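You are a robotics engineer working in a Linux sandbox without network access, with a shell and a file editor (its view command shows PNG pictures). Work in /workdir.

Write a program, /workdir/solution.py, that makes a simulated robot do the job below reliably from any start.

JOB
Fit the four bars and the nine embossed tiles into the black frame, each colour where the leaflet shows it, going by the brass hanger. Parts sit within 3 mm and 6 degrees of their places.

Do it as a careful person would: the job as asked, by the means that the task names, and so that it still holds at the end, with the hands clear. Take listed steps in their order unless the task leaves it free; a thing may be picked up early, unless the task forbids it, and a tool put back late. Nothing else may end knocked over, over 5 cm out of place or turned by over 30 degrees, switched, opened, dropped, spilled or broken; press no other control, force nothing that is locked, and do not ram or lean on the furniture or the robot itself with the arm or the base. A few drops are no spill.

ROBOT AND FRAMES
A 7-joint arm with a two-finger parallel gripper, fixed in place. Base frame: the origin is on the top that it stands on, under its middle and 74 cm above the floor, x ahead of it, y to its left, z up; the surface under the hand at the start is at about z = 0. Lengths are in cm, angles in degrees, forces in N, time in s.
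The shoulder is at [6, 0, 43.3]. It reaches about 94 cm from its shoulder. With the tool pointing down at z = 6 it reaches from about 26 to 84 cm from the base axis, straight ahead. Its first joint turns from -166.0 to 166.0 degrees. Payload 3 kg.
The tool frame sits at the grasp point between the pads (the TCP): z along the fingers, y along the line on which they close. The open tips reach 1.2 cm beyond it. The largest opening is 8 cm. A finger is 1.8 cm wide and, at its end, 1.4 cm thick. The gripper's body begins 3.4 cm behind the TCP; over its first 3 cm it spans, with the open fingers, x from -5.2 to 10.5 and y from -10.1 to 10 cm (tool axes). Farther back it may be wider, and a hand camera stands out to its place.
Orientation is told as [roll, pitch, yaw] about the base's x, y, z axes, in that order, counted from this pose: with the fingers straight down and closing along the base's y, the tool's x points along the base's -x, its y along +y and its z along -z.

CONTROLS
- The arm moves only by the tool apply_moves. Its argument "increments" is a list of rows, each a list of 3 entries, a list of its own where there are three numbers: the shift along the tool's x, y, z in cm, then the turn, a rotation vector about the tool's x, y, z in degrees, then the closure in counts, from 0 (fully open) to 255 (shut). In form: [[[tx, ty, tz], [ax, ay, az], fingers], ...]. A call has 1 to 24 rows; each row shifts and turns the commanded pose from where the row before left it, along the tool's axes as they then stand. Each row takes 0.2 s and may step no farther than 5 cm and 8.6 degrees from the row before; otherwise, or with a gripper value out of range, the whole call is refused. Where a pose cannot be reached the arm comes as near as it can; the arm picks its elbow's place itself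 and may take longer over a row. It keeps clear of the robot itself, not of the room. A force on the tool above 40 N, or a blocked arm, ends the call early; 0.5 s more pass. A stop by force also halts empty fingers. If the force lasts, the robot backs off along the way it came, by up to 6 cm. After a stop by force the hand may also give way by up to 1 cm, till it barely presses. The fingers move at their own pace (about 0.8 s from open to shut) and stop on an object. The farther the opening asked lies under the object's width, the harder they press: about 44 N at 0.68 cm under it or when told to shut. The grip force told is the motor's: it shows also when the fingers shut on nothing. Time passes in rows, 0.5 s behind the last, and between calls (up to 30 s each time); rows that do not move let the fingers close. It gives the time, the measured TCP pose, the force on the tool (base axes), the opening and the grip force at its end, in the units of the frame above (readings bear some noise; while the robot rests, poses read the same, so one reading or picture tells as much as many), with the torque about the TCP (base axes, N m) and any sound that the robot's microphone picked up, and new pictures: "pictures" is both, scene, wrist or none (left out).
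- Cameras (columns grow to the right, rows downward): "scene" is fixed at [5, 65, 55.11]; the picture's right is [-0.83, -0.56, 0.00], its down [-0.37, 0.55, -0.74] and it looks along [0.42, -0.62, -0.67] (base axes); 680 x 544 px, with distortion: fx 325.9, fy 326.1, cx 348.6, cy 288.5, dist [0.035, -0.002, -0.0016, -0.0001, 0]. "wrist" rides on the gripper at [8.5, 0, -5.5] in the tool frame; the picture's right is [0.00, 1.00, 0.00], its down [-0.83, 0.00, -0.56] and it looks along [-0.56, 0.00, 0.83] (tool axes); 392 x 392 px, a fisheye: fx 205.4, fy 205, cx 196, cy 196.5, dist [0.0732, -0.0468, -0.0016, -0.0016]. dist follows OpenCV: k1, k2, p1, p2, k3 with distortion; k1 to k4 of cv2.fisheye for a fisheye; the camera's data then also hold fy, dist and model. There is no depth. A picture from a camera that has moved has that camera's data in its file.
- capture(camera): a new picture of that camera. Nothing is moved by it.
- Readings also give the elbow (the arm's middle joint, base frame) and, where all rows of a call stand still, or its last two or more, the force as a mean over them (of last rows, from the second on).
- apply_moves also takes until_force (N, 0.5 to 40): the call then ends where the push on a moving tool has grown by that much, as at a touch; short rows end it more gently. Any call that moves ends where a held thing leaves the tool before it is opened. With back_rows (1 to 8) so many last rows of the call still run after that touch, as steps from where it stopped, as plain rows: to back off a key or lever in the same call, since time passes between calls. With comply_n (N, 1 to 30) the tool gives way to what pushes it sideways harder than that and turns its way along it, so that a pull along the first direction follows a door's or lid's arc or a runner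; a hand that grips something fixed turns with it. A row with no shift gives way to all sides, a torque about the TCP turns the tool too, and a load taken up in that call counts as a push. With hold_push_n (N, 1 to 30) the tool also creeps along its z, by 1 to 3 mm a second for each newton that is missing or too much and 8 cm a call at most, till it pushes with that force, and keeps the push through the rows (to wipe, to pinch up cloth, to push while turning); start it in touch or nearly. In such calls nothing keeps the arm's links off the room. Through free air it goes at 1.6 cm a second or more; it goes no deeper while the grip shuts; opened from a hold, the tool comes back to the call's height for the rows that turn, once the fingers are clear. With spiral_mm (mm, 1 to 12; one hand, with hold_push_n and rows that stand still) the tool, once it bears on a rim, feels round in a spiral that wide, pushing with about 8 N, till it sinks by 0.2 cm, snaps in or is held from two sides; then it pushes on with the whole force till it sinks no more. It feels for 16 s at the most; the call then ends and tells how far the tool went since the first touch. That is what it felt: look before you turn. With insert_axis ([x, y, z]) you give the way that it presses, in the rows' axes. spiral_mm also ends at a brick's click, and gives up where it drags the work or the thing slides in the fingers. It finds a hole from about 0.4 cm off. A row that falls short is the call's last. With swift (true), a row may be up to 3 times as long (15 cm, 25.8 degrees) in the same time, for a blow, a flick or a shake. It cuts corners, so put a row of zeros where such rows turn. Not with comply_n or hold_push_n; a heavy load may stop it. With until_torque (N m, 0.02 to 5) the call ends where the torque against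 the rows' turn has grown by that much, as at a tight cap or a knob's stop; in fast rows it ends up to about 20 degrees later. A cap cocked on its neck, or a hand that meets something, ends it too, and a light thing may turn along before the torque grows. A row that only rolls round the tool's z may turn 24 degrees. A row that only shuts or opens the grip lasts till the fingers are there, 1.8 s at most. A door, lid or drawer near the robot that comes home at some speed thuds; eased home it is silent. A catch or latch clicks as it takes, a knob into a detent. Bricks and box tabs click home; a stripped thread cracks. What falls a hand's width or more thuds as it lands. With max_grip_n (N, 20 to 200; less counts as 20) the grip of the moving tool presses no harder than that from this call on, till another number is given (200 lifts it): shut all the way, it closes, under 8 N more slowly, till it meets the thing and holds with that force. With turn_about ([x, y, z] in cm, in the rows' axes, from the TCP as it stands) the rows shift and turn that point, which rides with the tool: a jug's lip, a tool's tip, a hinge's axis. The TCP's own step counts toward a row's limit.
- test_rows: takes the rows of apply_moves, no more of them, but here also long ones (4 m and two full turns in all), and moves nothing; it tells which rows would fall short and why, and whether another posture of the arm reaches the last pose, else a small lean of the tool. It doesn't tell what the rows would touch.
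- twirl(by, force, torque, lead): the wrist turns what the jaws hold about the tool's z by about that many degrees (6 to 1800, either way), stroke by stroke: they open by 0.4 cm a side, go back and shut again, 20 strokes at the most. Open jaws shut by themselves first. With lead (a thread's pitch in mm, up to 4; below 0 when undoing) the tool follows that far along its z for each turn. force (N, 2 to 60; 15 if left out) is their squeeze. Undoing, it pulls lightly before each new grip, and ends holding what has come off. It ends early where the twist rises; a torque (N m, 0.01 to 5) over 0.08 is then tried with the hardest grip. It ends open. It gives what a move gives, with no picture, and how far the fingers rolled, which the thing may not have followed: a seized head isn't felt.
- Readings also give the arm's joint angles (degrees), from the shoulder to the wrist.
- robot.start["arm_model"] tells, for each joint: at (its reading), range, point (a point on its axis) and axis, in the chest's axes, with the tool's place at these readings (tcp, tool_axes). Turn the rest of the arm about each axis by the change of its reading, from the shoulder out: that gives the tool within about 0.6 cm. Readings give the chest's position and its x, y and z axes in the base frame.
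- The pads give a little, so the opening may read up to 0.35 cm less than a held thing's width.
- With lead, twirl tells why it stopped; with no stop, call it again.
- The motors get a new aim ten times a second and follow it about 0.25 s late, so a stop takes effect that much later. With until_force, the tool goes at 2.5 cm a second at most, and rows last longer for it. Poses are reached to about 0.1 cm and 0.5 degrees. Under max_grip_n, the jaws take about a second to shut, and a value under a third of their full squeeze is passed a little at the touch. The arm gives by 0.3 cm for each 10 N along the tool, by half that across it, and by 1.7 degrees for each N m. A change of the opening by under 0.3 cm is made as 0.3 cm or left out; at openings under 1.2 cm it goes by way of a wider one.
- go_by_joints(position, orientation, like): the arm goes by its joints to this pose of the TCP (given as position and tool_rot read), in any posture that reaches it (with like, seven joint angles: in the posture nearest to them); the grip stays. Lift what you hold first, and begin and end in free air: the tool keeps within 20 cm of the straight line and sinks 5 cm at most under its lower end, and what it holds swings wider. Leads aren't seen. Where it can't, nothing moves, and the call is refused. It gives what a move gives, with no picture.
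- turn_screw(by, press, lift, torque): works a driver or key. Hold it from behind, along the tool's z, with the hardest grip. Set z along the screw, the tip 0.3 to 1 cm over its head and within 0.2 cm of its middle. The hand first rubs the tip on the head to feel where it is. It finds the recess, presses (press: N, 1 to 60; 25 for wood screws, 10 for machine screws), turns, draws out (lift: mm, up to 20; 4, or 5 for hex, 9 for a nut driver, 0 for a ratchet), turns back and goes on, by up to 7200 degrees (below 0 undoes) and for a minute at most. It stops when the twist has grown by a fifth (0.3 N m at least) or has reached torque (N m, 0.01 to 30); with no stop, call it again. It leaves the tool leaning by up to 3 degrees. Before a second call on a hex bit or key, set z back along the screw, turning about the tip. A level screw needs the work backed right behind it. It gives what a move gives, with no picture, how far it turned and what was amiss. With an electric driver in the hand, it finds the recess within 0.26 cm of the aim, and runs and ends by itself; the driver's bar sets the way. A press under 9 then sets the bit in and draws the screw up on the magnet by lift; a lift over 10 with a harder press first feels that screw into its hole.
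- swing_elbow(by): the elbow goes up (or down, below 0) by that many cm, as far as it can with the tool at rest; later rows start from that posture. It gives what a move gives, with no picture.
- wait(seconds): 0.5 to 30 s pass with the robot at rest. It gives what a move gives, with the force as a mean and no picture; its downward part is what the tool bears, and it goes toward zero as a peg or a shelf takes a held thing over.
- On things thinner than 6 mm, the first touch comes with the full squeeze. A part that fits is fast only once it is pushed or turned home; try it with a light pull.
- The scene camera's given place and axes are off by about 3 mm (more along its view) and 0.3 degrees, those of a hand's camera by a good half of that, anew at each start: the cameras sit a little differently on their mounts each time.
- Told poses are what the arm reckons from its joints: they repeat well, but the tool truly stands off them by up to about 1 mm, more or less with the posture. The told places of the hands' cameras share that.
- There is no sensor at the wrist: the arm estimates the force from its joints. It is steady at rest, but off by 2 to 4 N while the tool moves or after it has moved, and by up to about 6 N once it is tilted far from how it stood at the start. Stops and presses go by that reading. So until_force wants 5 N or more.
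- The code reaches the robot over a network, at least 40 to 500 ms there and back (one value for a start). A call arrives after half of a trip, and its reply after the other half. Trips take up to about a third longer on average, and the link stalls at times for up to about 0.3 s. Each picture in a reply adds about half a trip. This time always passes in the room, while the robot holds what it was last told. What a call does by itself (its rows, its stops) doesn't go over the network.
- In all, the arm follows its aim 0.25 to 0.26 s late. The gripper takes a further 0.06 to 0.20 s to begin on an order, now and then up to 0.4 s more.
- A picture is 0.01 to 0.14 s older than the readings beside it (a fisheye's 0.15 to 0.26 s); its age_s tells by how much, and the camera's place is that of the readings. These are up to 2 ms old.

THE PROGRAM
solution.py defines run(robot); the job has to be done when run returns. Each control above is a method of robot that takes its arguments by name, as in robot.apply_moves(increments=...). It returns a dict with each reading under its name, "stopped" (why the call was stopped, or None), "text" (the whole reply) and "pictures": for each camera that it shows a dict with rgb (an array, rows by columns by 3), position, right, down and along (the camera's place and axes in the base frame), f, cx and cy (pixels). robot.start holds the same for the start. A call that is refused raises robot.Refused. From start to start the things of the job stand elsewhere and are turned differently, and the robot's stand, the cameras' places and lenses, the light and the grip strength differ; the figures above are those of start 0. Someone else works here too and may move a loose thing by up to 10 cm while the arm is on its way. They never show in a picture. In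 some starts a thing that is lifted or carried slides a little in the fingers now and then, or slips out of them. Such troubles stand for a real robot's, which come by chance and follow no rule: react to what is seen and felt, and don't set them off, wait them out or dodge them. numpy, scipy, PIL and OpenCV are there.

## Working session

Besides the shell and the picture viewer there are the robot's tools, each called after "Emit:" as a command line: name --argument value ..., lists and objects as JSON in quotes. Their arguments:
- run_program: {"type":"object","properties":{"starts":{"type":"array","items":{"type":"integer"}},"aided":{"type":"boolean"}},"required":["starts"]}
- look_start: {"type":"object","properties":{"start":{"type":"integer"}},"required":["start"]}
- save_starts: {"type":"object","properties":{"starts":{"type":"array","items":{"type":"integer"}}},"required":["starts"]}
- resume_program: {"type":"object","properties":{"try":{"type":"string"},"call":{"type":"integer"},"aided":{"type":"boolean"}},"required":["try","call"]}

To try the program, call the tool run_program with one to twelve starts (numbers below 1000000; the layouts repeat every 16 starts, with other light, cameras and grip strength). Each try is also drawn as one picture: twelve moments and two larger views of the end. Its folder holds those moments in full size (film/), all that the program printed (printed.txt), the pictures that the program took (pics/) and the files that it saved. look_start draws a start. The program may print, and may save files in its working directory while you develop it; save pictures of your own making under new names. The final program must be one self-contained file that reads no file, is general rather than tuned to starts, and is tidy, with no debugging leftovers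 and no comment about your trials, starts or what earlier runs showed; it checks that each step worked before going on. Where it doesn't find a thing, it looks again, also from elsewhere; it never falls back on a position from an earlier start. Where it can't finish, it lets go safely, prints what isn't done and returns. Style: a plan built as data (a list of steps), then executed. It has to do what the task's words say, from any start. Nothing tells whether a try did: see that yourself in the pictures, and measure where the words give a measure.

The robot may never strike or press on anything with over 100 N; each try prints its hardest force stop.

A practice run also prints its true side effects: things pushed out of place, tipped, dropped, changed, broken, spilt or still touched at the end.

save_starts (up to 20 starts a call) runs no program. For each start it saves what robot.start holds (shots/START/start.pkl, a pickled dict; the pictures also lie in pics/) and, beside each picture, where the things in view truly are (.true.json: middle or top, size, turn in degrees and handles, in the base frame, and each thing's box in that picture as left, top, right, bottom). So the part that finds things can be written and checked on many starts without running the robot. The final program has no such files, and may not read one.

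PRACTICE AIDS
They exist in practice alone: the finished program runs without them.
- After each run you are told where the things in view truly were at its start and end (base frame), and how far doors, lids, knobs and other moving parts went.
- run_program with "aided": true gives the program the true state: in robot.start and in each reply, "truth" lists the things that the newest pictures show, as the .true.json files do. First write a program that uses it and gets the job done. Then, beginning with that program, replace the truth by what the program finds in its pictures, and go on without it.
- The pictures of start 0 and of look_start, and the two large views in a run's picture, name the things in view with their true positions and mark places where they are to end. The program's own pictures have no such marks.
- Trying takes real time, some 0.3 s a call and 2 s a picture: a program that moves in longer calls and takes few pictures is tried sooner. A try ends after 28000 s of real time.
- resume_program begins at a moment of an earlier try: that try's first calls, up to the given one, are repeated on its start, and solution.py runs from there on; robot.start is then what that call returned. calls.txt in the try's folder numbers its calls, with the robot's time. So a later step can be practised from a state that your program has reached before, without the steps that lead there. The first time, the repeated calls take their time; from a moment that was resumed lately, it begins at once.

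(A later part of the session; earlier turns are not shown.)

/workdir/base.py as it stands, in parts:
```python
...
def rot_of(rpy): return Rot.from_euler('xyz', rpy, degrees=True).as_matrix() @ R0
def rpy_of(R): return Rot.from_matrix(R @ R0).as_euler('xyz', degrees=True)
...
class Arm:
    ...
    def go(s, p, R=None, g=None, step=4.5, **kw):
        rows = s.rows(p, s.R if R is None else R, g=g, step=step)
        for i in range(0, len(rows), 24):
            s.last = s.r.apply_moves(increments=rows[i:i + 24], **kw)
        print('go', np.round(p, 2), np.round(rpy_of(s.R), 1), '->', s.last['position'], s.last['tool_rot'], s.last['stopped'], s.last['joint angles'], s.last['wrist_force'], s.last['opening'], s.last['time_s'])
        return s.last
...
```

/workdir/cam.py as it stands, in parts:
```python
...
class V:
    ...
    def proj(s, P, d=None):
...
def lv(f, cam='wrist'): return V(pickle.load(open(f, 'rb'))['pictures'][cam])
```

```bash
cd /workdir; cat runs/004*/printed.txt | cut -c1-250
```

```text
go [46 13 36] [0. 0. 0.] -> [46.02, 12.95, 36.04] [0.1, -0.1, 0.1] None [16.2, -16.4, 1.8, 147.8, 0.7, 48.5, 17.3] [-0.5, -0.4, -0.4] 8.0 0.9
go [36  5 30] [0. 0. 0.] -> [36.03, 4.99, 29.96] [0.1, -0.1, 0.0] None [11.7, -31.8, -2.8, 171.3, -2.1, 40.3, 10.8] [0.4, 0.3, -3.2] 8.0 2.5
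go [36  0 14] [0. 0. 0.] -> [36.04, -0.08, 14.01] [0.1, 0.1, 0.1] None [6.2, 9.6, 0.1, 170.2, 23.2, 0.3, -16.9] [0.2, 0.3, 0.1] 8.0 4.3
go [36  0 14] [0. 0. 0.] -> [36.04, -0.06, 14.0] [0.0, 0.0, 0.0] None [6.7, 9.6, -0.2, 170.3, 23.1, 0.1, -16.7] [0.6, 0.6, 0.1] 8.0 5.3
0 0 [28, 0, 3.4] every row is in reach
0 10 [28, 0, 3.4] every row is in reach
0 20 [28, 0, 3.4] every row is in reach
0 30 [28, 0, 3.4] every row is in reach
0 40 [28, 0, 3.4] every row is in reach
0 0 [26, 0, 3.4] every row is in reach
0 10 [26, 0, 3.4] every row is in reach
0 20 [26, 0, 3.4] every row is in reach
0 30 [26, 0, 3.4] every row is in reach
0 40 [26, 0, 3.4] every row is in reach
0 0 [24, 0, 3.4] would fall short: row 1 (row 1: the arm would meet the robot's body; short by 2.0 cm and 0.0 degrees; no clear posture reaches the last pose from here; it does with the tool turned by [-21.0, 21.0, 0.0] degrees about the base axes)
0 10 [24, 0, 3.4] would fall short: row 1 (row 1: the arm would meet the robot's body; short by 1.2 cm and 1.0 degrees; no clear posture reaches the last pose from here; it does with the tool turned by [-10.0, 11.0, 2.0] degrees about the base axes)
0 20 [24, 0, 3.4] every row is in reach
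0 30 [24, 0, 3.4] every row is in reach
0 40 [24, 0, 3.4] every row is in reach
0 0 [22, 0, 3.4] would fall short: row 1 (row 1: joint 4, 6 at its end (1 is at the shoulder); short by 6.7 cm and 0.0 degrees; no clear posture reaches the last pose from here; it does with the tool turned by [0.0, 30.0, 0.0] degrees about the base 
0 10 [22, 0, 3.4] would fall short: row 1 (row 1: the arm would meet the robot's body; short by 4.8 cm and 2.0 degrees; no clear posture reaches the last pose from here; it does with the tool turned by [-21.0, 21.0, 4.0] degrees about the base axes)
0 20 [22, 0, 3.4] would fall short: row 1 (row 1: the arm would meet the robot's body; short by 3.2 cm and 4.0 degrees; no clear posture reaches the last pose from here; it does with the tool turned by [-10.0, 11.0, 4.0] degrees about the base axes)
0 30 [22, 0, 3.4] every row is in reach
0 40 [22, 0, 3.4] every row is in reach
0 0 [20.4, 0, 3.4] would fall short: row 1 (row 1: joint 4, 6 at its end (1 is at the shoulder); short by 8.4 cm and 0.0 degrees; no clear posture reaches the last pose from here)
0 10 [20.4, 0, 3.4] would fall short: row 1 (row 1: the arm would meet the robot's body; short by 6.9 cm and 3.0 degrees; no clear posture reaches the last pose from here; it does with the tool turned by [0.0, 30.0, 0.0] degrees about the base axes)
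0 20 [20.4, 0, 3.4] would fall short: row 1 (row 1: the arm would meet the robot's body; short by 5.6 cm and 6.0 degrees; no clear posture reaches the last pose from here; it does with the tool turned by [-20.0, 21.0, 7.0] degrees about the base axes
0 30 [20.4, 0, 3.4] would fall short: row 1 (row 1: the arm would meet the robot's body; short by 3.4 cm and 5.0 degrees; no clear posture reaches the last pose from here; it does with the tool turned by [-9.0, 11.0, 5.0] degrees about the base axes)
0 40 [20.4, 0, 3.4] every row is in reach
0 0 [17.5, 0, 3.4] would fall short: row 1 (row 1: joint 4, 6 at its end (1 is at the shoulder); short by 11.4 cm and 0.0 degrees; no clear posture reaches the last pose from here)
0 10 [17.5, 0, 3.4] would fall short: row 1 (row 1: the arm would meet the robot's body; short by 10.3 cm and 5.0 degrees; no clear posture reaches the last pose from here)
0 20 [17.5, 0, 3.4] would fall short: row 1 (row 1: the arm would meet the robot's body; short by 9.3 cm and 9.0 degrees; no clear posture reaches the last pose from here)
0 30 [17.5, 0, 3.4] would fall short: row 1 (row 1: the arm would meet the robot's body; short by 7.9 cm and 11.0 degrees; no clear posture reaches the last pose from here; it does with the tool turned by [0.0, 30.0, 0.0] degrees about the base axes)
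0 40 [17.5, 0, 3.4] would fall short: row 1 (row 1: the arm would meet the robot's body; short by 5.5 cm and 10.0 degrees; no clear posture reaches the last pose from here; it does with the tool turned by [0.0, 15.0, 0.0] degrees about the base axes)
0 0 [17.5, -8, 3.4] would fall short: row 1 (row 1: joint 4, 6 at its end (1 is at the shoulder); short by 11.5 cm and 0.0 degrees; no clear posture reaches the last pose from here; it does with the tool turned by [21.0, 21.0, 0.0] degrees about the 
0 10 [17.5, -8, 3.4] would fall short: row 1 (row 1: the arm would meet the robot's body; short by 9.8 cm and 4.0 degrees; no clear posture reaches the last pose from here; it does with the tool turned by [10.0, 11.0, -2.0] degrees about the base axe
0 20 [17.5, -8, 3.4] would fall short: row 1 (row 1: the arm would meet the robot's body; short by 8.1 cm and 7.0 degrees; no clear posture reaches the last pose from here; it does with the tool turned by [0.0, 15.0, 0.0] degrees about the base axes)
0 30 [17.5, -8, 3.4] would fall short: row 1 (row 1: the arm would meet the robot's body; short by 5.1 cm and 7.0 degrees; no clear posture reaches the last pose from here; it does with the tool turned by [0.0, 15.0, 0.0] degrees about the base axes)
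0 40 [17.5, -8, 3.4] every row is in reach
0 0 [17.3, 7, 3.4] would fall short: row 1 (row 1: joint 4, 6 at its end (1 is at the shoulder); short by 11.8 cm and 0.0 degrees; no clear posture reaches the last pose from here)
0 10 [17.3, 7, 3.4] would fall short: row 1 (row 1: the arm would meet the robot's body; short by 10.9 cm and 5.0 degrees; no clear posture reaches the last pose from here; it does with the tool turned by [-21.0, 21.0, 4.0] degrees about the base axe
0 20 [17.3, 7, 3.4] would fall short: row 1 (row 1: the arm would meet the robot's body; short by 9.6 cm and 8.0 degrees; no clear posture reaches the last pose from here; it does with the tool turned by [-20.0, 21.0, 7.0] degrees about the base axes
0 30 [17.3, 7, 3.4] would fall short: row 1 (row 1: the arm would meet the robot's body; short by 7.8 cm and 10.0 degrees; no clear posture reaches the last pose from here; it does with the tool turned by [-9.0, 11.0, 5.0] degrees about the base axes
0 40 [17.3, 7, 3.4] would fall short: row 1 (row 1: the arm would meet the robot's body; short by 4.5 cm and 8.0 degrees; no clear posture reaches the last pose from here; it does with the tool turned by [-11.0, 0.0, 10.0] degrees about the base axes
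0 0 [20, -14, 3.4] would fall short: row 1 (row 1: joint 4, 6 at its end (1 is at the shoulder); short by 6.0 cm and 1.0 degrees; no clear posture reaches the last pose from here; it does with the tool turned by [0.0, 15.0, 0.0] degrees about the bas
0 10 [20, -14, 3.4] would fall short: row 1 (row 1: the arm would meet the robot's body; short by 1.5 cm and 1.0 degrees; no clear posture reaches the last pose from here; it does with the tool turned by [-10.0, 11.0, 2.0] degrees about the base axes
0 20 [20, -14, 3.4] every row is in reach
0 30 [20, -14, 3.4] every row is in reach
0 40 [20, -14, 3.4] every row is in reach
0 0 [24, 9, 2.6] would fall short: row 1 (row 1: joint 4, 6 at its end (1 is at the shoulder); short by 3.3 cm and 0.0 degrees; no clear posture reaches the last pose from here; it does with the tool turned by [-11.0, 11.0, 0.0] degrees about the bas
0 10 [24, 9, 2.6] every row is in reach
0 20 [24, 9, 2.6] every row is in reach
0 30 [24, 9, 2.6] every row is in reach
0 40 [24, 9, 2.6] every row is in reach
go [36  0 14] [ 0.  0. 90.] -> [36.03, -0.03, 14.01] [-0.2, 0.1, 89.9] None [-3.9, 9.5, -1.5, 170.7, -18.8, -0.4, -76.4] [0.4, -0.1, 0.2] 8.0 24.6
90 0 [28, 0, 3.4] every row is in reach
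90 0 [26, 0, 3.4] would fall short: row 1 (row 1: joint 4, 6 at its end (1 is at the shoulder); short by 2.0 cm and 0.0 degrees; no clear posture reaches the last pose from here; it does with the tool turned by [-15.0, 0.0, 0.0] degrees about the bas
90 0 [24, 0, 3.4] would fall short: row 1 (row 1: the arm would meet the robot's body; short by 3.4 cm and 0.0 degrees; no clear posture reaches the last pose from here; it does with the tool turned by [0.0, 15.0, 0.0] degrees about the base axes)
90 0 [22, 0, 3.4] would fall short: row 1 (row 1: the arm would meet the robot's body; short by 5.8 cm and 0.0 degrees; no clear posture reaches the last pose from here; it does with the tool turned by [0.0, 30.0, 0.0] degrees about the base axes)
90 0 [20.4, 0, 3.4] would fall short: row 1 (row 1: the arm would meet the robot's body; short by 7.5 cm and 0.0 degrees; no clear posture reaches the last pose from here)
90 0 [17.5, 0, 3.4] would fall short: row 1 (row 1: the arm would meet the robot's body; short by 10.4 cm and 0.0 degrees; no clear posture reaches the last pose from here)
90 0 [17.5, -8, 3.4] would fall short: row 1 (row 1: the arm would meet the robot's body; short by 9.3 cm and 0.0 degrees; no clear posture reaches the last pose from here)
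90 0 [17.3, 7, 3.4] would fall short: row 1 (row 1: the arm would meet the robot's body; short by 10.8 cm and 0.0 degrees; no clear posture reaches the last pose from here)
90 0 [20, -14, 3.4] would fall short: row 1 (row 1: the arm would meet the robot's body; short by 6.7 cm and 0.0 degrees; no clear posture reaches the last pose from here; it does with the tool turned by [11.0, 11.0, 0.0] degrees about the base axes)
90 0 [24, 9, 2.6] would fall short: row 1 (row 1: joint 4, 6 at its end (1 is at the shoulder); short by 3.3 cm and 0.0 degrees; no clear posture reaches the last pose from here; it does with the tool turned by [-11.0, 11.0, 0.0] degrees about the ba
go [36  0 14] [  0.   0. 180.] -> [35.99, -0.04, 13.98] [0.1, 0.3, 180.0] None [-23.8, 11.0, 10.1, 167.3, -51.6, 2.5, -142.2] [0.9, 0.6, -0.1] 8.0 31.0
180 0 [28, 0, 3.4] every row is in reach
180 10 [28, 0, 3.4] every row is in reach
180 20 [28, 0, 3.4] every row is in reach
180 30 [28, 0, 3.4] every row is in reach
180 40 [28, 0, 3.4] every row is in reach
180 0 [26, 0, 3.4] every row is in reach
180 10 [26, 0, 3.4] every row is in reach
180 20 [26, 0, 3.4] every row is in reach
180 30 [26, 0, 3.4] every row is in reach
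180 40 [26, 0, 3.4] every row is in reach
180 0 [24, 0, 3.4] every row is in reach
180 10 [24, 0, 3.4] every row is in reach
180 20 [24, 0, 3.4] every row is in reach
180 30 [24, 0, 3.4] every row is in reach
180 40 [24, 0, 3.4] every row is in reach
180 0 [22, 0, 3.4] every row is in reach
180 10 [22, 0, 3.4] every row is in reach
180 20 [22, 0, 3.4] every row is in reach
180 30 [22, 0, 3.4] every row is in reach
180 40 [22, 0, 3.4] every row is in reach
180 0 [20.4, 0, 3.4] would fall short: row 1 (row 1: the arm would meet the robot's body; short by 0.3 cm and 0.0 degrees; no clear posture reaches the last pose from here; it does with the tool turned by [15.0, 0.0, 0.0] degrees about the base axes)
180 10 [20.4, 0, 3.4] every row is in reach
180 20 [20.4, 0, 3.4] every row is in reach
180 30 [20.4, 0, 3.4] every row is in reach
180 40 [20.4, 0, 3.4] every row is in reach
180 0 [17.5, 0, 3.4] would fall short: row 1 (row 1: the arm would meet the robot's body; short by 3.7 cm and 0.0 degrees; no clear posture reaches the last pose from here; it does with the tool turned by [0.0, 30.0, 0.0] degrees about the base axes)
180 10 [17.5, 0, 3.4] would fall short: row 1 (row 1: the arm would meet the robot's body; short by 2.2 cm and 1.0 degrees; no clear posture reaches the last pose from here; it does with the tool turned by [-21.0, 21.0, 4.0] degrees about the base ax
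180 20 [17.5, 0, 3.4] would fall short: row 1 (row 1: the arm would meet the robot's body; short by 0.9 cm and 1.0 degrees; no clear posture reaches the last pose from here; it does with the tool turned by [-10.0, 11.0, 4.0] degrees about the base ax
180 30 [17.5, 0, 3.4] every row is in reach
180 40 [17.5, 0, 3.4] every row is in reach
180 0 [17.5, -8, 3.4] would fall short: row 1 (row 1: the arm would meet the robot's body; short by 3.1 cm and 0.0 degrees; no clear posture reaches the last pose from here; it does with the tool turned by [0.0, 30.0, 0.0] degrees about the base axes
180 10 [17.5, -8, 3.4] would fall short: row 1 (row 1: the arm would meet the robot's body; short by 2.1 cm and 1.0 degrees; no clear posture reaches the last pose from here; it does with the tool turned by [-21.0, 21.0, 4.0] degrees about the base a
180 20 [17.5, -8, 3.4] would fall short: row 1 (row 1: the arm would meet the robot's body; short by 1.0 cm and 1.0 degrees; no clear posture reaches the last pose from here; it does with the tool turned by [-10.0, 11.0, 4.0] degrees about the base a
180 30 [17.5, -8, 3.4] every row is in reach
180 40 [17.5, -8, 3.4] every row is in reach
180 0 [17.3, 7, 3.4] would fall short: row 1 (row 1: the arm would meet the robot's body; short by 3.2 cm and 0.0 degrees; no clear posture reaches the last pose from here; it does with the tool turned by [0.0, 30.0, 0.0] degrees about the base axes)
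180 10 [17.3, 7, 3.4] would fall short: row 1 (row 1: the arm would meet the robot's body; short by 2.4 cm and 1.0 degrees; no clear posture reaches the last pose from here; it does with the tool turned by [-21.0, 21.0, 4.0] degrees about the base ax
180 20 [17.3, 7, 3.4] would fall short: row 1 (row 1: the arm would meet the robot's body; short by 1.1 cm and 1.0 degrees; no clear posture reaches the last pose from here; it does with the tool turned by [-10.0, 11.0, 4.0] degrees about the base ax
180 30 [17.3, 7, 3.4] every row is in reach
180 40 [17.3, 7, 3.4] every row is in reach
180 0 [20, -14, 3.4] every row is in reach
180 10 [20, -14, 3.4] every row is in reach
180 20 [20, -14, 3.4] every row is in reach
180 30 [20, -14, 3.4] every row is in reach
180 40 [20, -14, 3.4] every row is in reach
180 0 [24, 9, 2.6] every row is in reach
180 10 [24, 9, 2.6] every row is in reach
180 20 [24, 9, 2.6] every row is in reach
180 30 [24, 9, 2.6] every row is in reach
180 40 [24, 9, 2.6] every row is in reach
time_s: 48.2
position: [35.98, -0.02, 13.97]
tool_rot: [0.1, 0.2, 179.8]
wrist_force: [0.8, 0.1, -0.6]
moment: [-0.02, -0.03, 0.06]
opening: 8.0
gripper_force: 0.0
joint angles: [-23.7, 11.1, 10.1, 167.3, -51.6, 2.5, -142.1]
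elbow: [19.39, -4.3, 72.8]
out of reach, approached as far as the arm can: row 1
chest position: [0.01, -0.0, 43.31]
chest axes: [[1.0, 0.0, 0.0], [0.0, 1.0, 0.0], [0.0, 0.0, 1.0]]
time_s: 51.7
position: [34.0, 19.98, 13.98]
tool_rot: [-0.1, 0.0, 89.9]
wrist_force: [1.1, -0.2, -0.5]
moment: [0.07, 0.01, -0.04]
opening: 8.0
gripper_force: 0.1
joint angles: [21.8, 12.7, 7.7, 163.1, -23.1, 4.5, -37.5]
elbow: [19.52, 6.6, 72.32]
chest position: [0.01, -0.0, 43.31]
chest axes: [[1.0, 0.0, 0.0], [0.0, 1.0, 0.0], [0.0, 0.0, 1.0]]
time_s: 52.8
position: [34.0, 19.97, 13.98]
tool_rot: [-0.1, 0.0, 90.0]
wrist_force: [1.1, -0.1, -0.6]
moment: [0.05, 0.01, -0.03]
opening: 8.0
gripper_force: 0.1
joint angles: [21.8, 12.8, 7.8, 163.1, -23.1, 4.5, -37.6]
elbow: [19.52, 6.6, 72.32]
chest position: [0.01, -0.0, 43.31]
chest axes: [[1.0, 0.0, 0.0], [0.0, 1.0, 0.0], [0.0, 0.0, 1.0]]
time_s: 54.5
position: [33.99, 19.98, 14.01]
tool_rot: [0.0, -0.1, 90.0]
wrist_force: [0.6, -0.4, -0.8]
moment: [0.04, 0.03, -0.07]
opening: 8.0
gripper_force: 0.0
joint angles: [-4.5, 15.8, 27.7, 160.0, -50.5, 9.3, -17.6]
elbow: [21.9, 2.59, 71.71]
chest position: [0.01, -0.0, 43.31]
chest axes: [[1.0, 0.0, 0.0], [0.0, 1.0, 0.0], [0.0, 0.0, 1.0]]
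```

```bash
cd /workdir; cat > meas.py <<'EOF'
from cam import *
from scipy.optimize import least_squares
from scipy.ndimage import map_coordinates
def frame_geom(o, i, h, sw, sd, sp):
    inner = []
    for k in range(4):
        c, s = np.cos(k*np.pi/2), np.sin(k*np.pi/2)
        pts = [(i,-i),(i,-sp-sw/2),(i+sd,-sp-sw/2),(i+sd,-sp+sw/2),(i,-sp+sw/2),(i,sp-sw/2),(i+sd,sp-sw/2),(i+sd,sp+sw/2),(i,sp+sw/2)]
        inner += [(c*x-s*y, s*x+c*y) for x,y in pts]
    outer = [(o,-o),(o,o),(-o,o),(-o,-o)]
    E = []
    for poly in (outer, inner):
        for a,b in zip(poly, poly[1:]+poly[:1]):
            E += [((*a,0),(*b,0)), ((*a,h),(*b,h)), ((*a,0),(*a,h))]
    B = []
    for k in range(4):
        c, s = np.cos(k*np.pi/2), np.sin(k*np.pi/2)
        for x0,x1,y0,y1 in [(i+sd,o,-o,o),(i,o,-o,-sp-sw/2),(i,o,-sp+sw/2,sp-sw/2),(i,o,sp+sw/2,o)]:
            p = np.array([(c*x0-s*y0, s*x0+c*y0),(c*x1-s*y1, s*x1+c*y1)])
            B.append([(*p.min(0),0),(*p.max(0),h)])
    return np.array(E,float), np.array(B,float)
def first_hit(o, D, B):
    inv = 1/np.where(np.abs(D)<1e-9,1e-9,D)
    t0 = (B[None,:,0]-o)*inv[:,None]; t1 = (B[None,:,1]-o)*inv[:,None]
    lo = np.minimum(t0,t1).max(-1); hi = np.maximum(t0,t1).min(-1)
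    return np.where((lo<hi)&(hi>0), lo, np.inf).min(1)
def Rz(a): return Rot.from_euler('z',a).as_matrix()
def fit(views, geom, g0, pose0, free_d=True, iters=(6,4,3,2,2), show=None, ymax=245):
    x = np.r_[pose0, g0, np.zeros(6), np.zeros(3*len(views))]; ng=len(g0)
    E0,_ = geom(*g0); idx=[];fr=[]
    for k,(a,b) in enumerate(E0):
        L=np.linalg.norm(b-a); n=max(1,int(L/0.25))
        for t in np.linspace(0.25/L,1-0.25/L,n): idx.append(k); fr.append(t)
    idx=np.array(idx); fr=np.array(fr)[:,None]
    def pts(x,vi):
        E,B = geom(*x[4:4+ng]); P = E[idx,0]*(1-fr)+E[idx,1]*fr; T=E[idx,1]-E[idx,0]; T/=np.linalg.norm(T,axis=1)[:,None]
        R=Rz(x[3]); off=x[:3]+x[10+ng+3*vi:13+ng+3*vi]
        return P@R.T+off, T@R.T, B, R, off
    for reach in iters:
        obs=[]
        for vi,v in enumerate(views):
            d=x[4+ng:10+ng]; P,T,B,R,off=pts(x,vi)
            uv=v.proj(P,d); t=v.proj(P+0.01*T,d)-uv; t/=np.linalg.norm(t,axis=1)[:,None]; n=np.c_[-t[:,1],t[:,0]]
            c=v.c+d[:3]@v.A; o=(c-off)@R; D=(P-c)@R; L=np.linalg.norm(D,axis=1)
            vis=first_hit(o,D/L[:,None],B)>L-0.05
            side=np.cross(T@R,D); side/=np.linalg.norm(side,axis=1)[:,None]
            hs=[np.isfinite(first_hit(o,D+side*(k*L/205)[:,None],B)) for k in (-3,-.3,.3,3)]
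            sil=(hs[0]==hs[1])&(hs[2]==hs[3])&(hs[1]!=hs[2])
            ok=vis&sil&(uv>8).all(1)&(uv[:,0]<384)&(uv[:,1]<ymax)&(np.linalg.norm(uv-196,axis=1)<205)
            s=np.arange(-reach-1,reach+1.01,.25); G=uv[ok,None]+s[None,:,None]*n[ok,None]
            im=v.rgb.astype(float)
            pr=np.stack([map_coordinates(im[...,ch],[G[...,1],G[...,0]],order=3) for ch in range(3)],-1)
            g=np.linalg.norm(pr[:,8:]-pr[:,:-8],axis=-1); ss=s[4:-4]
            k=np.clip(g.argmax(1),1,len(ss)-2); r=np.arange(len(k))
            a,b,cc=g[r,k-1],g[r,k],g[r,k+1]; sub=np.clip(0.5*(a-cc)/np.minimum(a-2*b+cc,-1e-6),-1,1)
            e=uv[ok]+(ss[k]+.25*sub)[:,None]*n[ok]; good=(b>20)&(k>1)&(k<len(ss)-2)
            obs.append((np.flatnonzero(ok)[good],e[good],n[ok][good]))
        def res(x):
            out=[]
            for vi,(v,(ii,e,n)) in enumerate(zip(views,obs)):
                out.append(((v.proj(pts(x,vi)[0][ii],x[4+ng:10+ng])-e)*n).sum(1))
            return np.concatenate(out+[x[4+ng:7+ng]/.2*.5,x[7+ng:10+ng]/.004*.5,x[10+ng:]/.03*.5,[(x[2]-pose0[2])/.02]])
        r=least_squares(res,x,loss='soft_l1',f_scale=.3); x=r.x
        print(reach,np.round(x[:4],3),np.round(np.degrees(x[3]),2),np.round(x[4:4+ng],3),np.round(x[4+ng:7+ng],3),np.round(np.degrees(x[7+ng:10+ng]),2),'med',np.round(np.median(np.abs(r.fun)),3),len(r.fun))
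    print(np.round(x[10+ng:].reshape(-1,3),3))
    if show:
        ims=[]
        for vi,(v,(ii,e,n)) in enumerate(zip(views,obs)):
            im=cv2.resize(v.rgb[:,:,::-1],None,fx=2,fy=2,interpolation=cv2.INTER_CUBIC)
            for p in v.proj(pts(x,vi)[0][ii],x[4+ng:10+ng]): im[int(p[1]*2+1),int(p[0]*2+1)]=(0,255,0)
            ims.append(im)
        while len(ims)%2: ims.append(ims[0]*0)
        cv2.imwrite(show,np.vstack([np.hstack(ims[i:i+2]) for i in range(0,len(ims),2)]))
    return x
def bar_geom(l,w,h,nw,nd,sp):
    poly=[(-l,-h),(l,-h),(l,h),(sp+nw/2,h),(sp+nw/2,h-nd),(sp-nw/2,h-nd),(sp-nw/2,h),(-sp+nw/2,h),(-sp+nw/2,h-nd),(-sp-nw/2,h-nd),(-sp-nw/2,h),(-l,h)]
    E=[]
    for a,b in zip(poly,poly[1:]+poly[:1]):
        E+=[((a[0],w,a[1]),(b[0],w,b[1])),((a[0],-w,a[1]),(b[0],-w,b[1])),((a[0],-w,a[1]),(a[0],w,a[1]))]
    B=[[(-l,-w,-h),(l,w,h-nd)]]+[[(a,-w,-h),(b,w,h)] for a,b in [(-l,-sp-nw/2),(-sp+nw/2,sp-nw/2),(sp+nw/2,l)]]
    return np.array(E,float),np.array(B,float)
if __name__=='__main__':
    d='runs/003_start0/'
    vs=[lv(d+n+'.pkl') for n in ('fr1','fr2','fr3','fr0','leaf4','leaf3')]
    fit(vs,frame_geom,[8.9,7.5,1.2,1.4,.7,2.7],[31.1,17.7,0,np.radians(2)],show='v/a.png')
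    vs=[lv(d+n+'.pkl') for n in ('bar0','bar1','bar2')]
    fit(vs,bar_geom,[8.15,.6,.6,1.4,.6,2.7],[30.2,50.1,1.4,np.radians(-83)],show='v/b.png')
EOF
time python3 meas.py
```

```text
6 [3.0479e+01 1.7749e+01 3.0000e-03 3.0000e-02] 1.73 [8.983 7.63  1.228 1.377 0.674 2.734] [-0.001 -0.485  0.287] [ 0.19 -0.02  0.04] med 0.164 1832
4 [3.0323e+01 1.7782e+01 3.0000e-03 2.9000e-02] 1.68 [9.041 7.66  1.188 1.346 0.708 2.749] [-0.001 -0.522  0.146] [0.22 0.03 0.06] med 0.128 2122
3 [3.0333e+01 1.7790e+01 3.0000e-03 2.9000e-02] 1.67 [9.042 7.658 1.184 1.345 0.714 2.748] [-0.001 -0.511  0.155] [0.23 0.04 0.08] med 0.127 2155
2 [3.0338e+01 1.7792e+01 3.0000e-03 2.9000e-02] 1.66 [9.035 7.658 1.204 1.345 0.713 2.749] [-0.001 -0.505  0.158] [0.23 0.05 0.08] med 0.137 2188
2 [3.0337e+01 1.7793e+01 3.0000e-03 2.9000e-02] 1.66 [9.035 7.658 1.202 1.345 0.712 2.75 ] [-0.001 -0.507  0.159] [0.23 0.05 0.09] med 0.136 2186
[[ 0.005  0.002  0.164]
 [-0.233  0.007  0.186]
 [ 0.246 -0.292 -0.163]
 [-0.084  0.01  -0.045]
 [ 0.017  0.191  0.06 ]
 [ 0.    -0.218  0.003]]
6 [30.338 50.151  1.4   -1.451] -83.14 [8.093 0.602 0.573 1.283 0.62  2.713] [-0.001 -0.098  0.268] [-0.03  0.01 -0.12] med 0.115 425
4 [30.338 50.161  1.4   -1.451] -83.11 [8.104 0.601 0.575 1.301 0.612 2.702] [-0.001 -0.099  0.271] [-0.03  0.03 -0.13] med 0.104 430
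3 [30.339 50.16   1.4   -1.451] -83.11 [8.104 0.601 0.576 1.301 0.613 2.702] [-0.001 -0.099  0.272] [-0.04  0.03 -0.13] med 0.102 430
2 [30.341 50.164  1.4   -1.451] -83.13 [8.103 0.601 0.574 1.301 0.613 2.702] [-0.001 -0.099  0.276] [-0.04  0.05 -0.12] med 0.099 427
2 [30.341 50.163  1.4   -1.451] -83.13 [8.103 0.601 0.574 1.301 0.613 2.702] [-0.001 -0.099  0.276] [-0.04  0.04 -0.12] med 0.098 427
[[ 0.02  -0.028 -0.008]
 [-0.018  0.009 -0.005]
 [-0.     0.008  0.026]]
real	0m6.112s
user	0m10.262s
sys	0m0.148s
```

View /workdir/v/a.png

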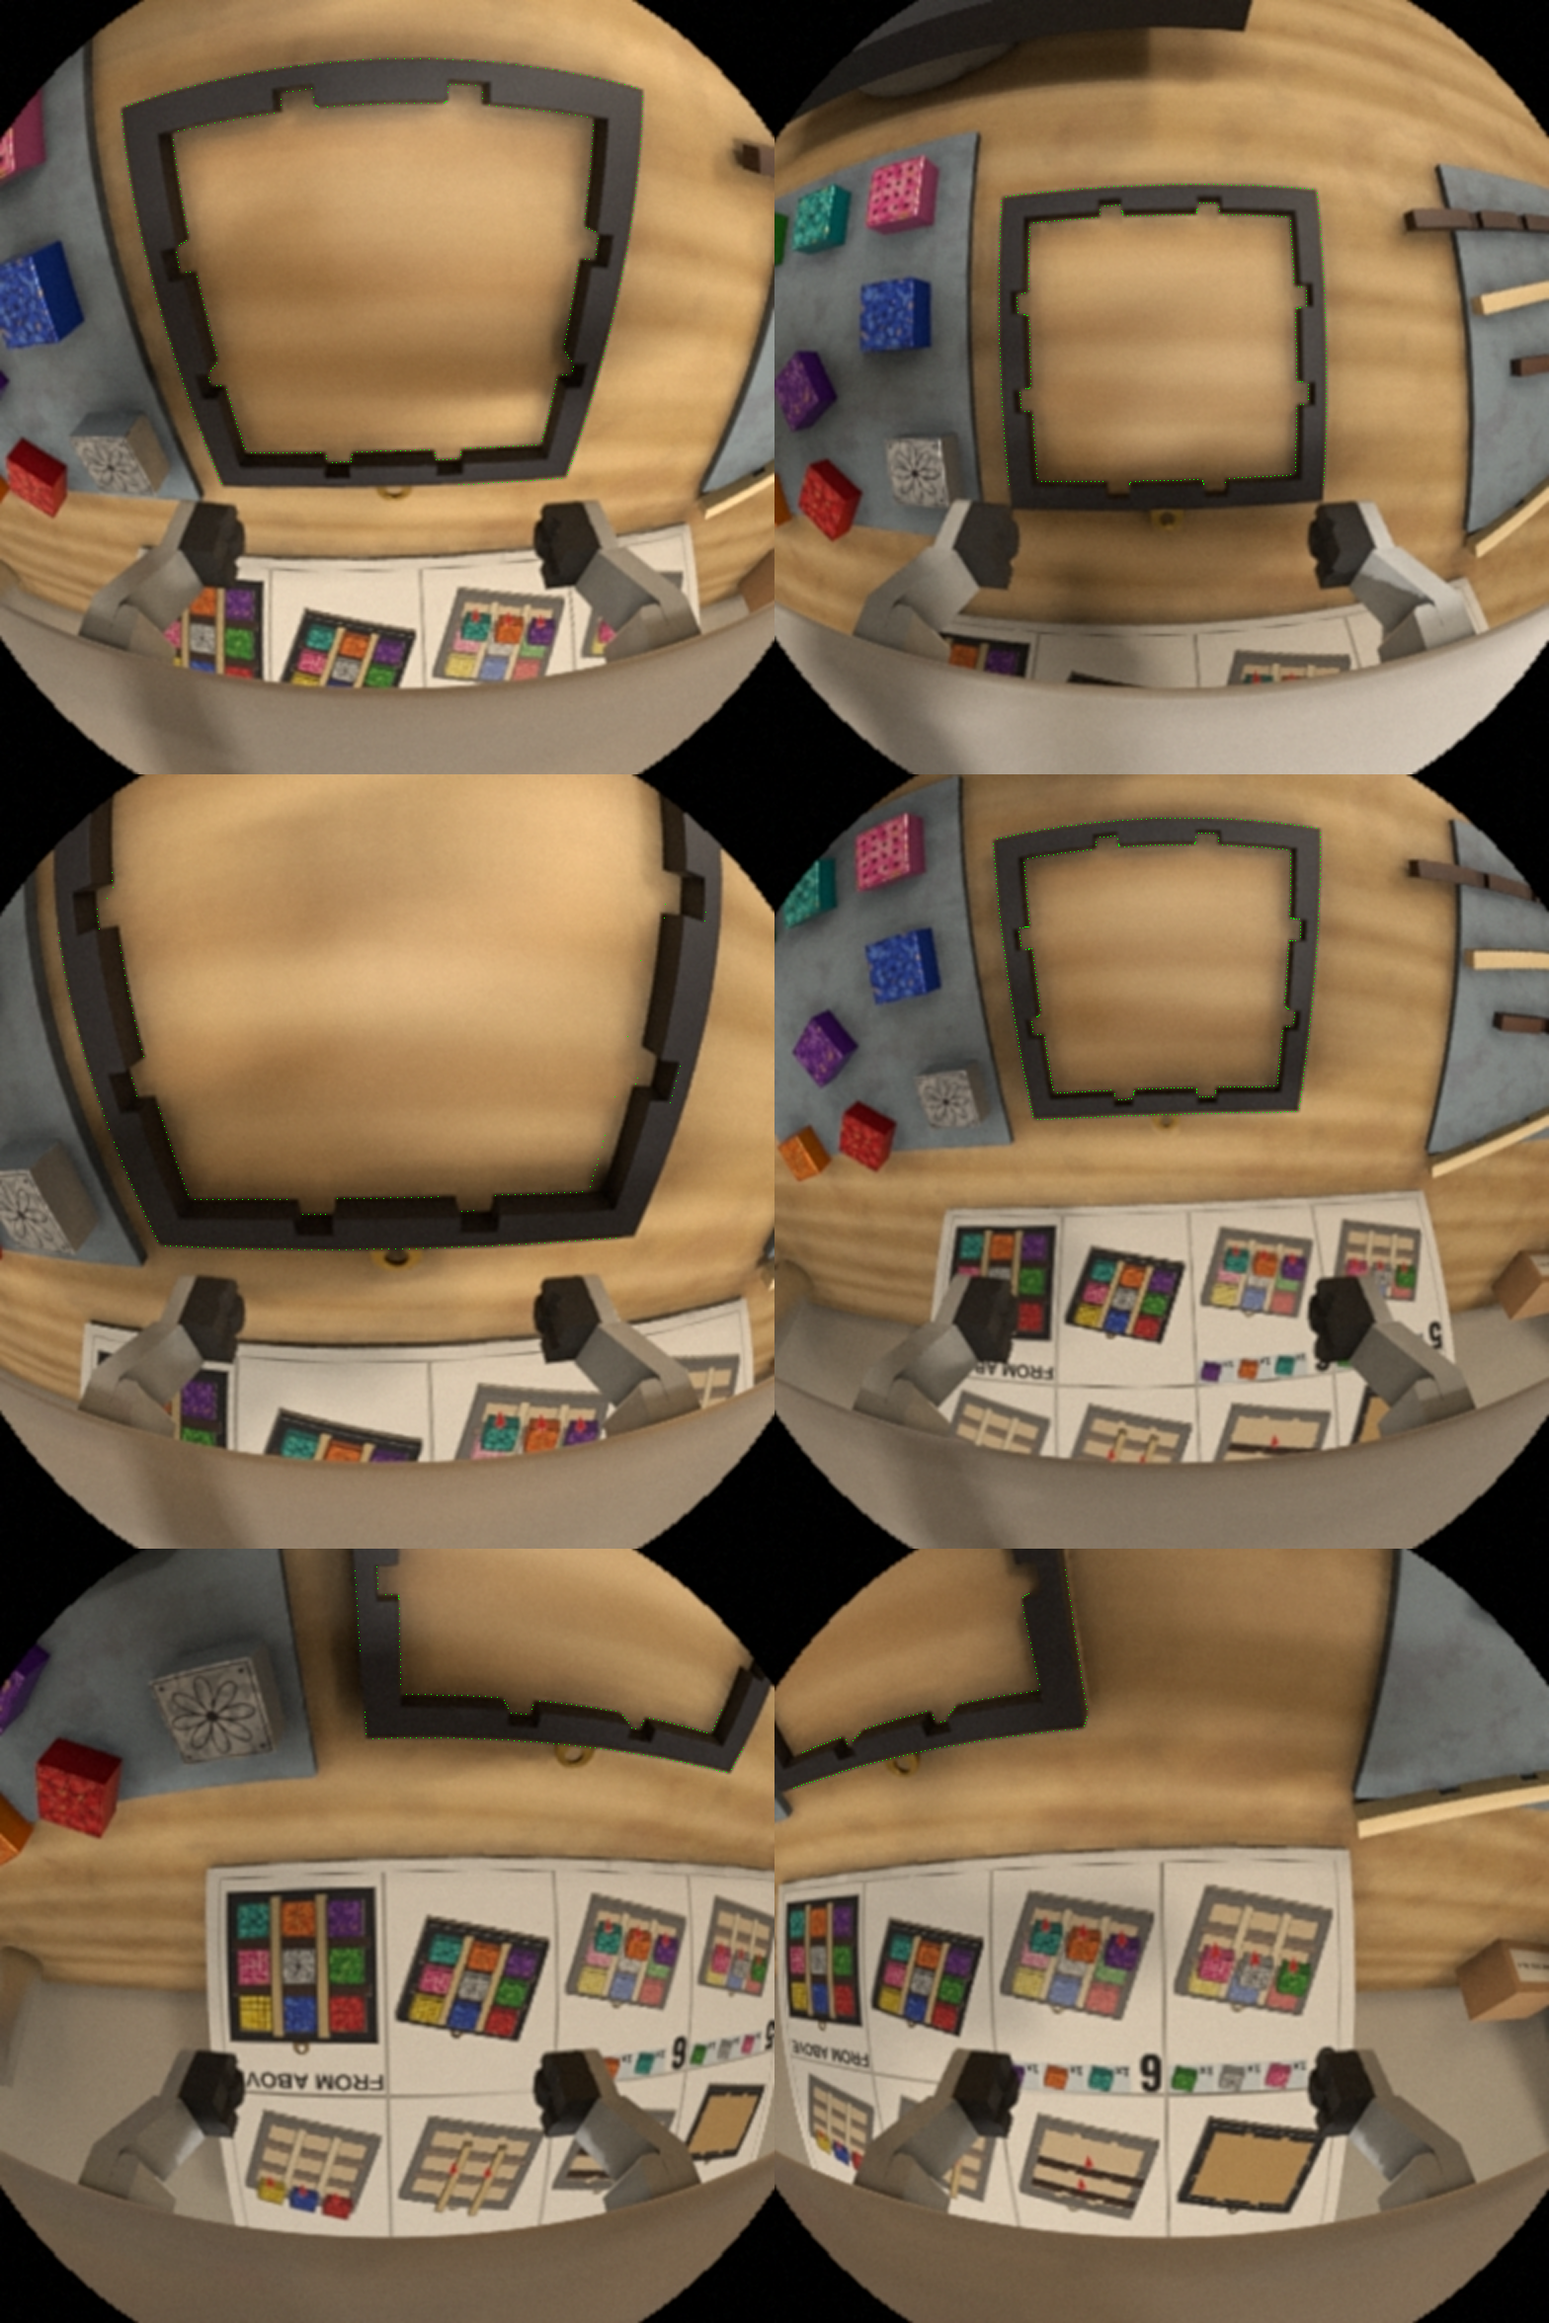

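```bash
cd /workdir; sed -i 's/\[31.1,17.7,0,np.radians(2)\]/[30.45,17.7,0,np.radians(2)]/' meas.py; export OMP_NUM_THREADS=1; time python3 meas.py; python3 - <<'EOF'
from cam import *
d='runs/003_start0/'
ims=[]
for n in ('fr1','fr2','fr3','leaf4','leaf3','leaf5','leaf2','t0'):
    v=lv(d+n+'.pkl'); uv=v.proj([40,18,0.5])
    ims.append(cv2.resize(cv2.getRectSubPix(v.rgb,(60,60),tuple(map(float,uv)))[:,:,::-1],None,fx=6,fy=6,interpolation=cv2.INTER_CUBIC))
cv2.imwrite('v/a.png',np.vstack([np.hstack(ims[:4]),np.hstack(ims[4:])]))
EOF
```

```text
6 [3.0444e+01 1.7797e+01 3.0000e-03 3.0000e-02] 1.69 [9.117 7.704 1.126 1.382 0.697 2.746] [-0.008 -0.313  0.103] [0.16 0.05 0.09] med 0.139 1757
4 [3.0231e+01 1.7773e+01 3.0000e-03 3.0000e-02] 1.69 [9.105 7.693 1.121 1.349 0.711 2.763] [-0.007 -0.525  0.028] [0.15 0.02 0.03] med 0.113 2039
3 [3.0229e+01 1.7783e+01 3.0000e-03 2.9000e-02] 1.67 [9.099 7.693 1.137 1.35  0.707 2.763] [-0.007 -0.512  0.03 ] [0.18 0.03 0.07] med 0.109 2031
2 [3.0231e+01 1.7784e+01 3.0000e-03 2.9000e-02] 1.68 [9.101 7.693 1.129 1.349 0.712 2.764] [-0.007 -0.518  0.03 ] [0.17 0.03 0.06] med 0.108 2016
2 [3.0234e+01 1.7781e+01 3.0000e-03 2.9000e-02] 1.67 [9.102 7.692 1.126 1.349 0.713 2.763] [-0.007 -0.517  0.032] [0.16 0.03 0.06] med 0.107 2015
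[[ 0.082 -0.002  0.226]
 [-0.123  0.002  0.219]
 [-0.746 -0.002 -0.518]
 [-0.008  0.001 -0.047]
 [ 0.023  0.229  0.078]
 [ 0.015 -0.3    0.009]]
6 [30.338 50.151  1.4   -1.451] -83.14 [8.093 0.602 0.573 1.283 0.62  2.713] [-0.001 -0.098  0.268] [-0.03  0.01 -0.12] med 0.115 425
4 [30.338 50.161  1.4   -1.451] -83.11 [8.104 0.601 0.575 1.301 0.612 2.702] [-0.001 -0.099  0.271] [-0.03  0.03 -0.13] med 0.104 430
3 [30.339 50.16   1.4   -1.451] -83.11 [8.104 0.601 0.576 1.301 0.613 2.702] [-0.001 -0.099  0.272] [-0.04  0.03 -0.13] med 0.102 430
2 [30.341 50.164  1.4   -1.451] -83.13 [8.103 0.601 0.574 1.301 0.613 2.702] [-0.001 -0.099  0.276] [-0.04  0.05 -0.12] med 0.099 427
2 [30.341 50.163  1.4   -1.451] -83.13 [8.103 0.601 0.574 1.301 0.613 2.702] [-0.001 -0.099  0.276] [-0.04  0.04 -0.12] med 0.098 427
[[ 0.02  -0.028 -0.008]
 [-0.018  0.009 -0.005]
 [-0.     0.008  0.026]]
real	0m5.466s
user	0m5.397s
sys	0m0.072s
```

View /workdir/v/a.png

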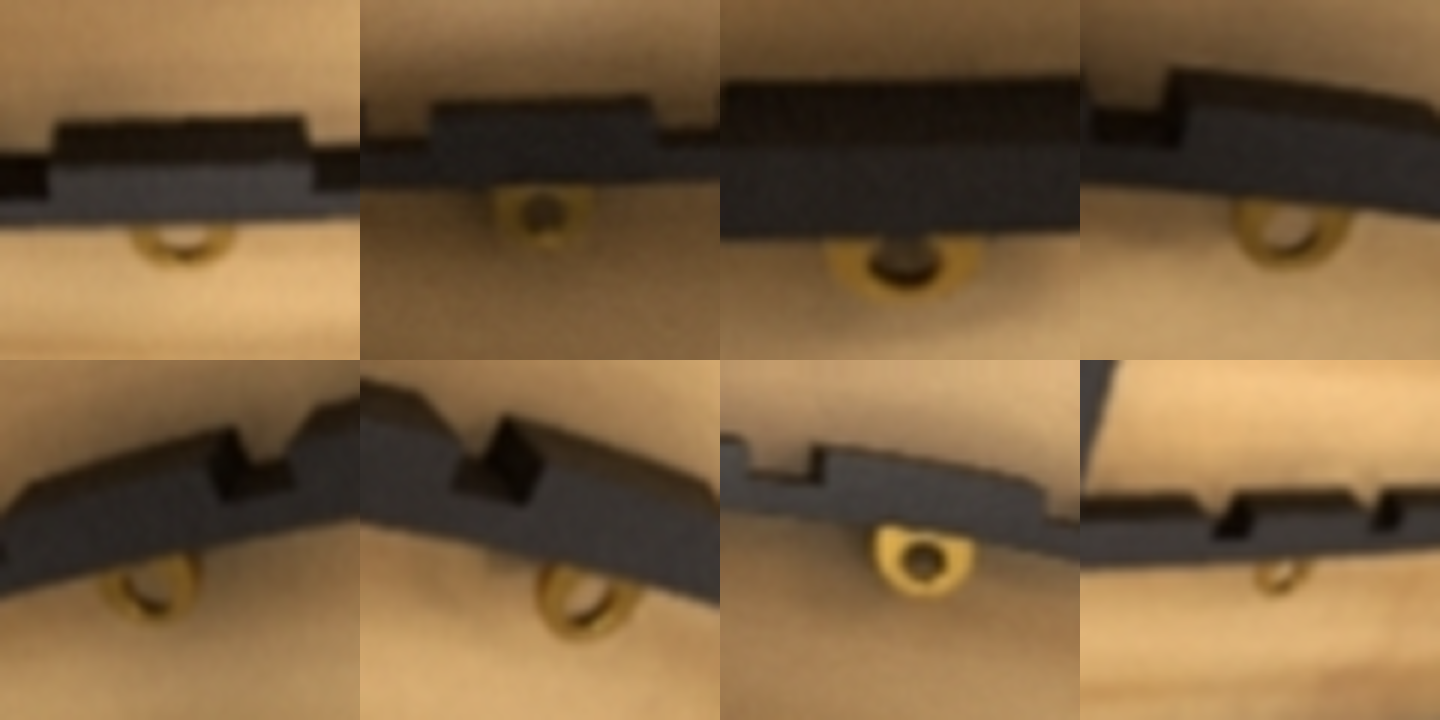

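```bash
cd /workdir; export OMP_NUM_THREADS=1; python3 - <<'EOF'
from meas import *
def g2(o,i,h,sw,sd,sp,fl):
    E,B=frame_geom(o,i,h,sw,sd,sp)
    E[12:,:,2]=np.maximum(E[12:,:,2],fl)
    return E,B
def g3(*a):
    E,B=g2(*a); B=B.copy(); 
    return E,B
import meas
def g4(*a):
    E,B=g2(*a); B[:,0,2]=a[-1]; return E,B
d='runs/003_start0/'
vs=[lv(d+n+'.pkl') for n in ('fr1','fr2','fr3','fr0','leaf4','leaf3')]
fit(vs,g4,[8.9,7.5,1.8,1.3,.7,2.7,.6],[30.45,17.7,0,np.radians(2)],show='v/a.png')
EOF
```

```text
6 [30.53  17.779 -0.     0.031] 1.76 [8.864 7.499 1.888 1.323 0.691 2.69  0.765] [-0.002 -0.089  0.099] [ 0.21  0.03 -0.02] med 0.112 2293
4 [ 3.0522e+01  1.7788e+01 -0.0000e+00  3.0000e-02] 1.75 [8.867 7.501 1.88  1.313 0.698 2.694 0.754] [-0.002 -0.1    0.099] [ 0.21  0.05 -0.01] med 0.111 2261
3 [3.0522e+01 1.7788e+01 0.0000e+00 3.0000e-02] 1.75 [8.867 7.501 1.88  1.313 0.698 2.694 0.754] [-0.002 -0.101  0.099] [ 0.21  0.05 -0.01] med 0.111 2264
2 [3.0522e+01 1.7788e+01 0.0000e+00 3.0000e-02] 1.75 [8.867 7.501 1.88  1.313 0.698 2.694 0.754] [-0.002 -0.101  0.099] [ 0.21  0.05 -0.01] med 0.111 2264
2 [3.0522e+01 1.7788e+01 0.0000e+00 3.0000e-02] 1.75 [8.867 7.501 1.88  1.313 0.698 2.694 0.754] [-0.002 -0.101  0.099] [ 0.21  0.05 -0.01] med 0.111 2264
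[[ 0.006 -0.007  0.015]
 [ 0.007  0.007 -0.002]
 [-0.001 -0.002 -0.021]
 [-0.018 -0.01   0.002]
 [-0.     0.012  0.017]
 [ 0.002 -0.    -0.014]]
```

```bash
cd /workdir; export OMP_NUM_THREADS=1; sed -i 's/im=v.rgb.astype(float)/im=255*(v.rgb\/255.)**GAMMA[0]/; s/^def Rz/GAMMA=[1]\ndef Rz/; s/good=(b>20)/good=(b>20\/GAMMA[0]**2)/' meas.py; python3 - <<'EOF'
from meas import *
def g4(o,i,h,sw,sd,sp,fl):
    E,B=frame_geom(o,i,h,sw,sd,sp)
    E[12:,:,2]=np.maximum(E[12:,:,2],fl); B[:,0,2]=fl
    return E,B
d='runs/003_start0/'
for g in (1.5,2.2):
    GAMMA[0]=g
    vs=[lv(d+n+'.pkl') for n in ('fr1','fr2','fr3','fr0','leaf4','leaf3')]
    fit(vs,g4,[8.9,7.5,1.8,1.3,.7,2.7,.6],[30.5,17.79,0,np.radians(1.75)],iters=(3,2))
    vs=[lv(d+n+'.pkl') for n in ('bar0','bar1','bar2')]
    fit(vs,bar_geom,[8.15,.6,.6,1.3,.6,2.7],[30.3,50.16,1.4,np.radians(-83.1)],iters=(3,2))
v=lv(d+'fr1.pkl'); print(v.rgb[20:42,200]); print(v.rgb[234:252,160])
EOF
cat base.py > solution.py; cat >> solution.py <<'EOF'
import time
def exact(o):
    p = o['pictures']['wrist']; return np.array(p['position']), np.array([p['right'], p['down'], p['along']])
def run(robot):
    a = Arm(robot)
    a.go([46, -7, 36]); a.go([34, 17, 30]); a.go([31, 17, 8], rot_of([0, 0, 90]))
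    def rep(tag, o):
        print(tag, 'err mm', np.round(10 * (np.array(o['position']) - a.p), 1), 'deg', np.round(np.array(o['tool_rot']) - rpy_of(a.R), 2), o['wrist_force'], o['joint angles'], o['time_s'])
    def mv(d, dyaw=0, n=0):
        R = Rot.from_euler('z', dyaw, degrees=True).as_matrix() @ a.R
        rows = a.rows(a.p + d, R) + [[[0, 0, 0], [0, 0, 0], 0]] * n
        rep(str((d, dyaw, n)), robot.apply_moves(increments=rows))
    for i in range(3): rep('wait', robot.wait(seconds=0.5))
    for i in range(2): mv([0, 0, 0])
    for d in ([.03, 0, 0], [0, .03, 0], [-.03, 0, 0], [0, -.03, 0]):
        for i in range(4): mv(d)
    for y in (.1, -.1):
        for i in range(4): mv([0, 0, 0], y)
    for i in range(8): mv([0, 0, -.1])
    mv([0, 0, -1]); mv([0, 0, -1], 0, 3); mv([0, 0, 1]); mv([0, 0, 0], 0, 5)
    for i in range(4): mv([0, 0, -.3], 0, 2)
    for i in range(5):
        d = np.round(np.random.RandomState(i).uniform(-1, 1, 3) * [3, 3, .3], 2).tolist(); mv(d); mv([0, 0, 0]); mv([0, 0, 0], 0, 3)
EOF
```

```text
3 [30.521 17.779  0.     0.031] 1.78 [8.874 7.492 1.889 1.306 0.69  2.69  0.744] [-0.002 -0.098  0.091] [ 0.2   0.04 -0.05] med 0.098 2068
2 [30.513 17.781  0.     0.031] 1.76 [8.877 7.495 1.873 1.297 0.697 2.695 0.723] [-0.002 -0.112  0.094] [ 0.2   0.04 -0.03] med 0.097 2279
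[[ 0.004 -0.005  0.019]
 [ 0.003  0.007 -0.002]
 [-0.002  0.    -0.012]
 [-0.02  -0.012  0.002]
 [ 0.003  0.015  0.012]
 [ 0.005 -0.004 -0.01 ]]
3 [30.322 50.152  1.4   -1.452] -83.2 [8.125 0.604 0.59  1.279 0.613 2.706] [-0.001 -0.092  0.227] [ 0.03  0.   -0.08] med 0.108 450
2 [30.326 50.162  1.4   -1.452] -83.18 [8.127 0.606 0.587 1.291 0.61  2.706] [-0.    -0.093  0.237] [ 0.01  0.03 -0.09] med 0.098 447
[[ 0.015 -0.024 -0.005]
 [-0.008  0.011 -0.003]
 [-0.004  0.005  0.012]]
3 [30.506 17.777  0.     0.031] 1.78 [8.887 7.48  1.891 1.285 0.692 2.69  0.727] [-0.002 -0.108  0.081] [ 0.22  0.03 -0.05] med 0.099 2053
2 [30.504 17.779 -0.     0.031] 1.77 [8.886 7.482 1.891 1.276 0.696 2.694 0.719] [-0.001 -0.113  0.08 ] [ 0.21  0.03 -0.04] med 0.097 2255
[[ 0.002 -0.004  0.019]
 [ 0.008  0.005 -0.006]
 [-0.001  0.001 -0.01 ]
 [-0.022 -0.013  0.004]
 [ 0.002  0.011  0.007]
 [ 0.003  0.    -0.01 ]]
3 [30.309 50.145  1.4   -1.453] -83.23 [8.154 0.611 0.603 1.265 0.609 2.708] [-0.    -0.082  0.179] [ 0.08 -0.03 -0.06] med 0.104 445
2 [30.314 50.158  1.4   -1.453] -83.22 [8.154 0.612 0.601 1.279 0.608 2.711] [ 0.    -0.084  0.193] [ 0.06  0.   -0.06] med 0.093 446
[[ 0.008 -0.021 -0.   ]
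 [ 0.001  0.013  0.001]
 [-0.009  0.003  0.002]]
[[157 122  82]
 [153 119  80]
 [148 116  77]
 [146 113  76]
 [143 111  74]
 [138 106  71]
 [135 104  69]
 [130 102  69]
 [123  98  69]
 [103  83  62]
 [ 80  67  56]
 [ 76  68  62]
 [ 74  68  65]
 [ 75  69  65]
 [ 76  70  66]
 [ 74  69  66]
 [ 75  70  67]
 [ 76  71  68]
 [ 76  70  67]
 [ 78  73  69]
 [ 77  72  68]
 [ 79  74  71]]
[[ 29  20  12]
 [ 28  19  12]
 [ 33  26  21]
 [ 52  45  41]
 [ 60  53  50]
 [ 59  53  50]
 [ 58  52  49]
 [ 58  53  49]
 [ 58  53  49]
 [ 60  53  50]
 [ 59  51  46]
 [ 62  50  40]
 [103  82  58]
 [163 133  94]
 [186 150 101]
 [190 151  98]
 [193 154 100]
 [197 157 103]]
```

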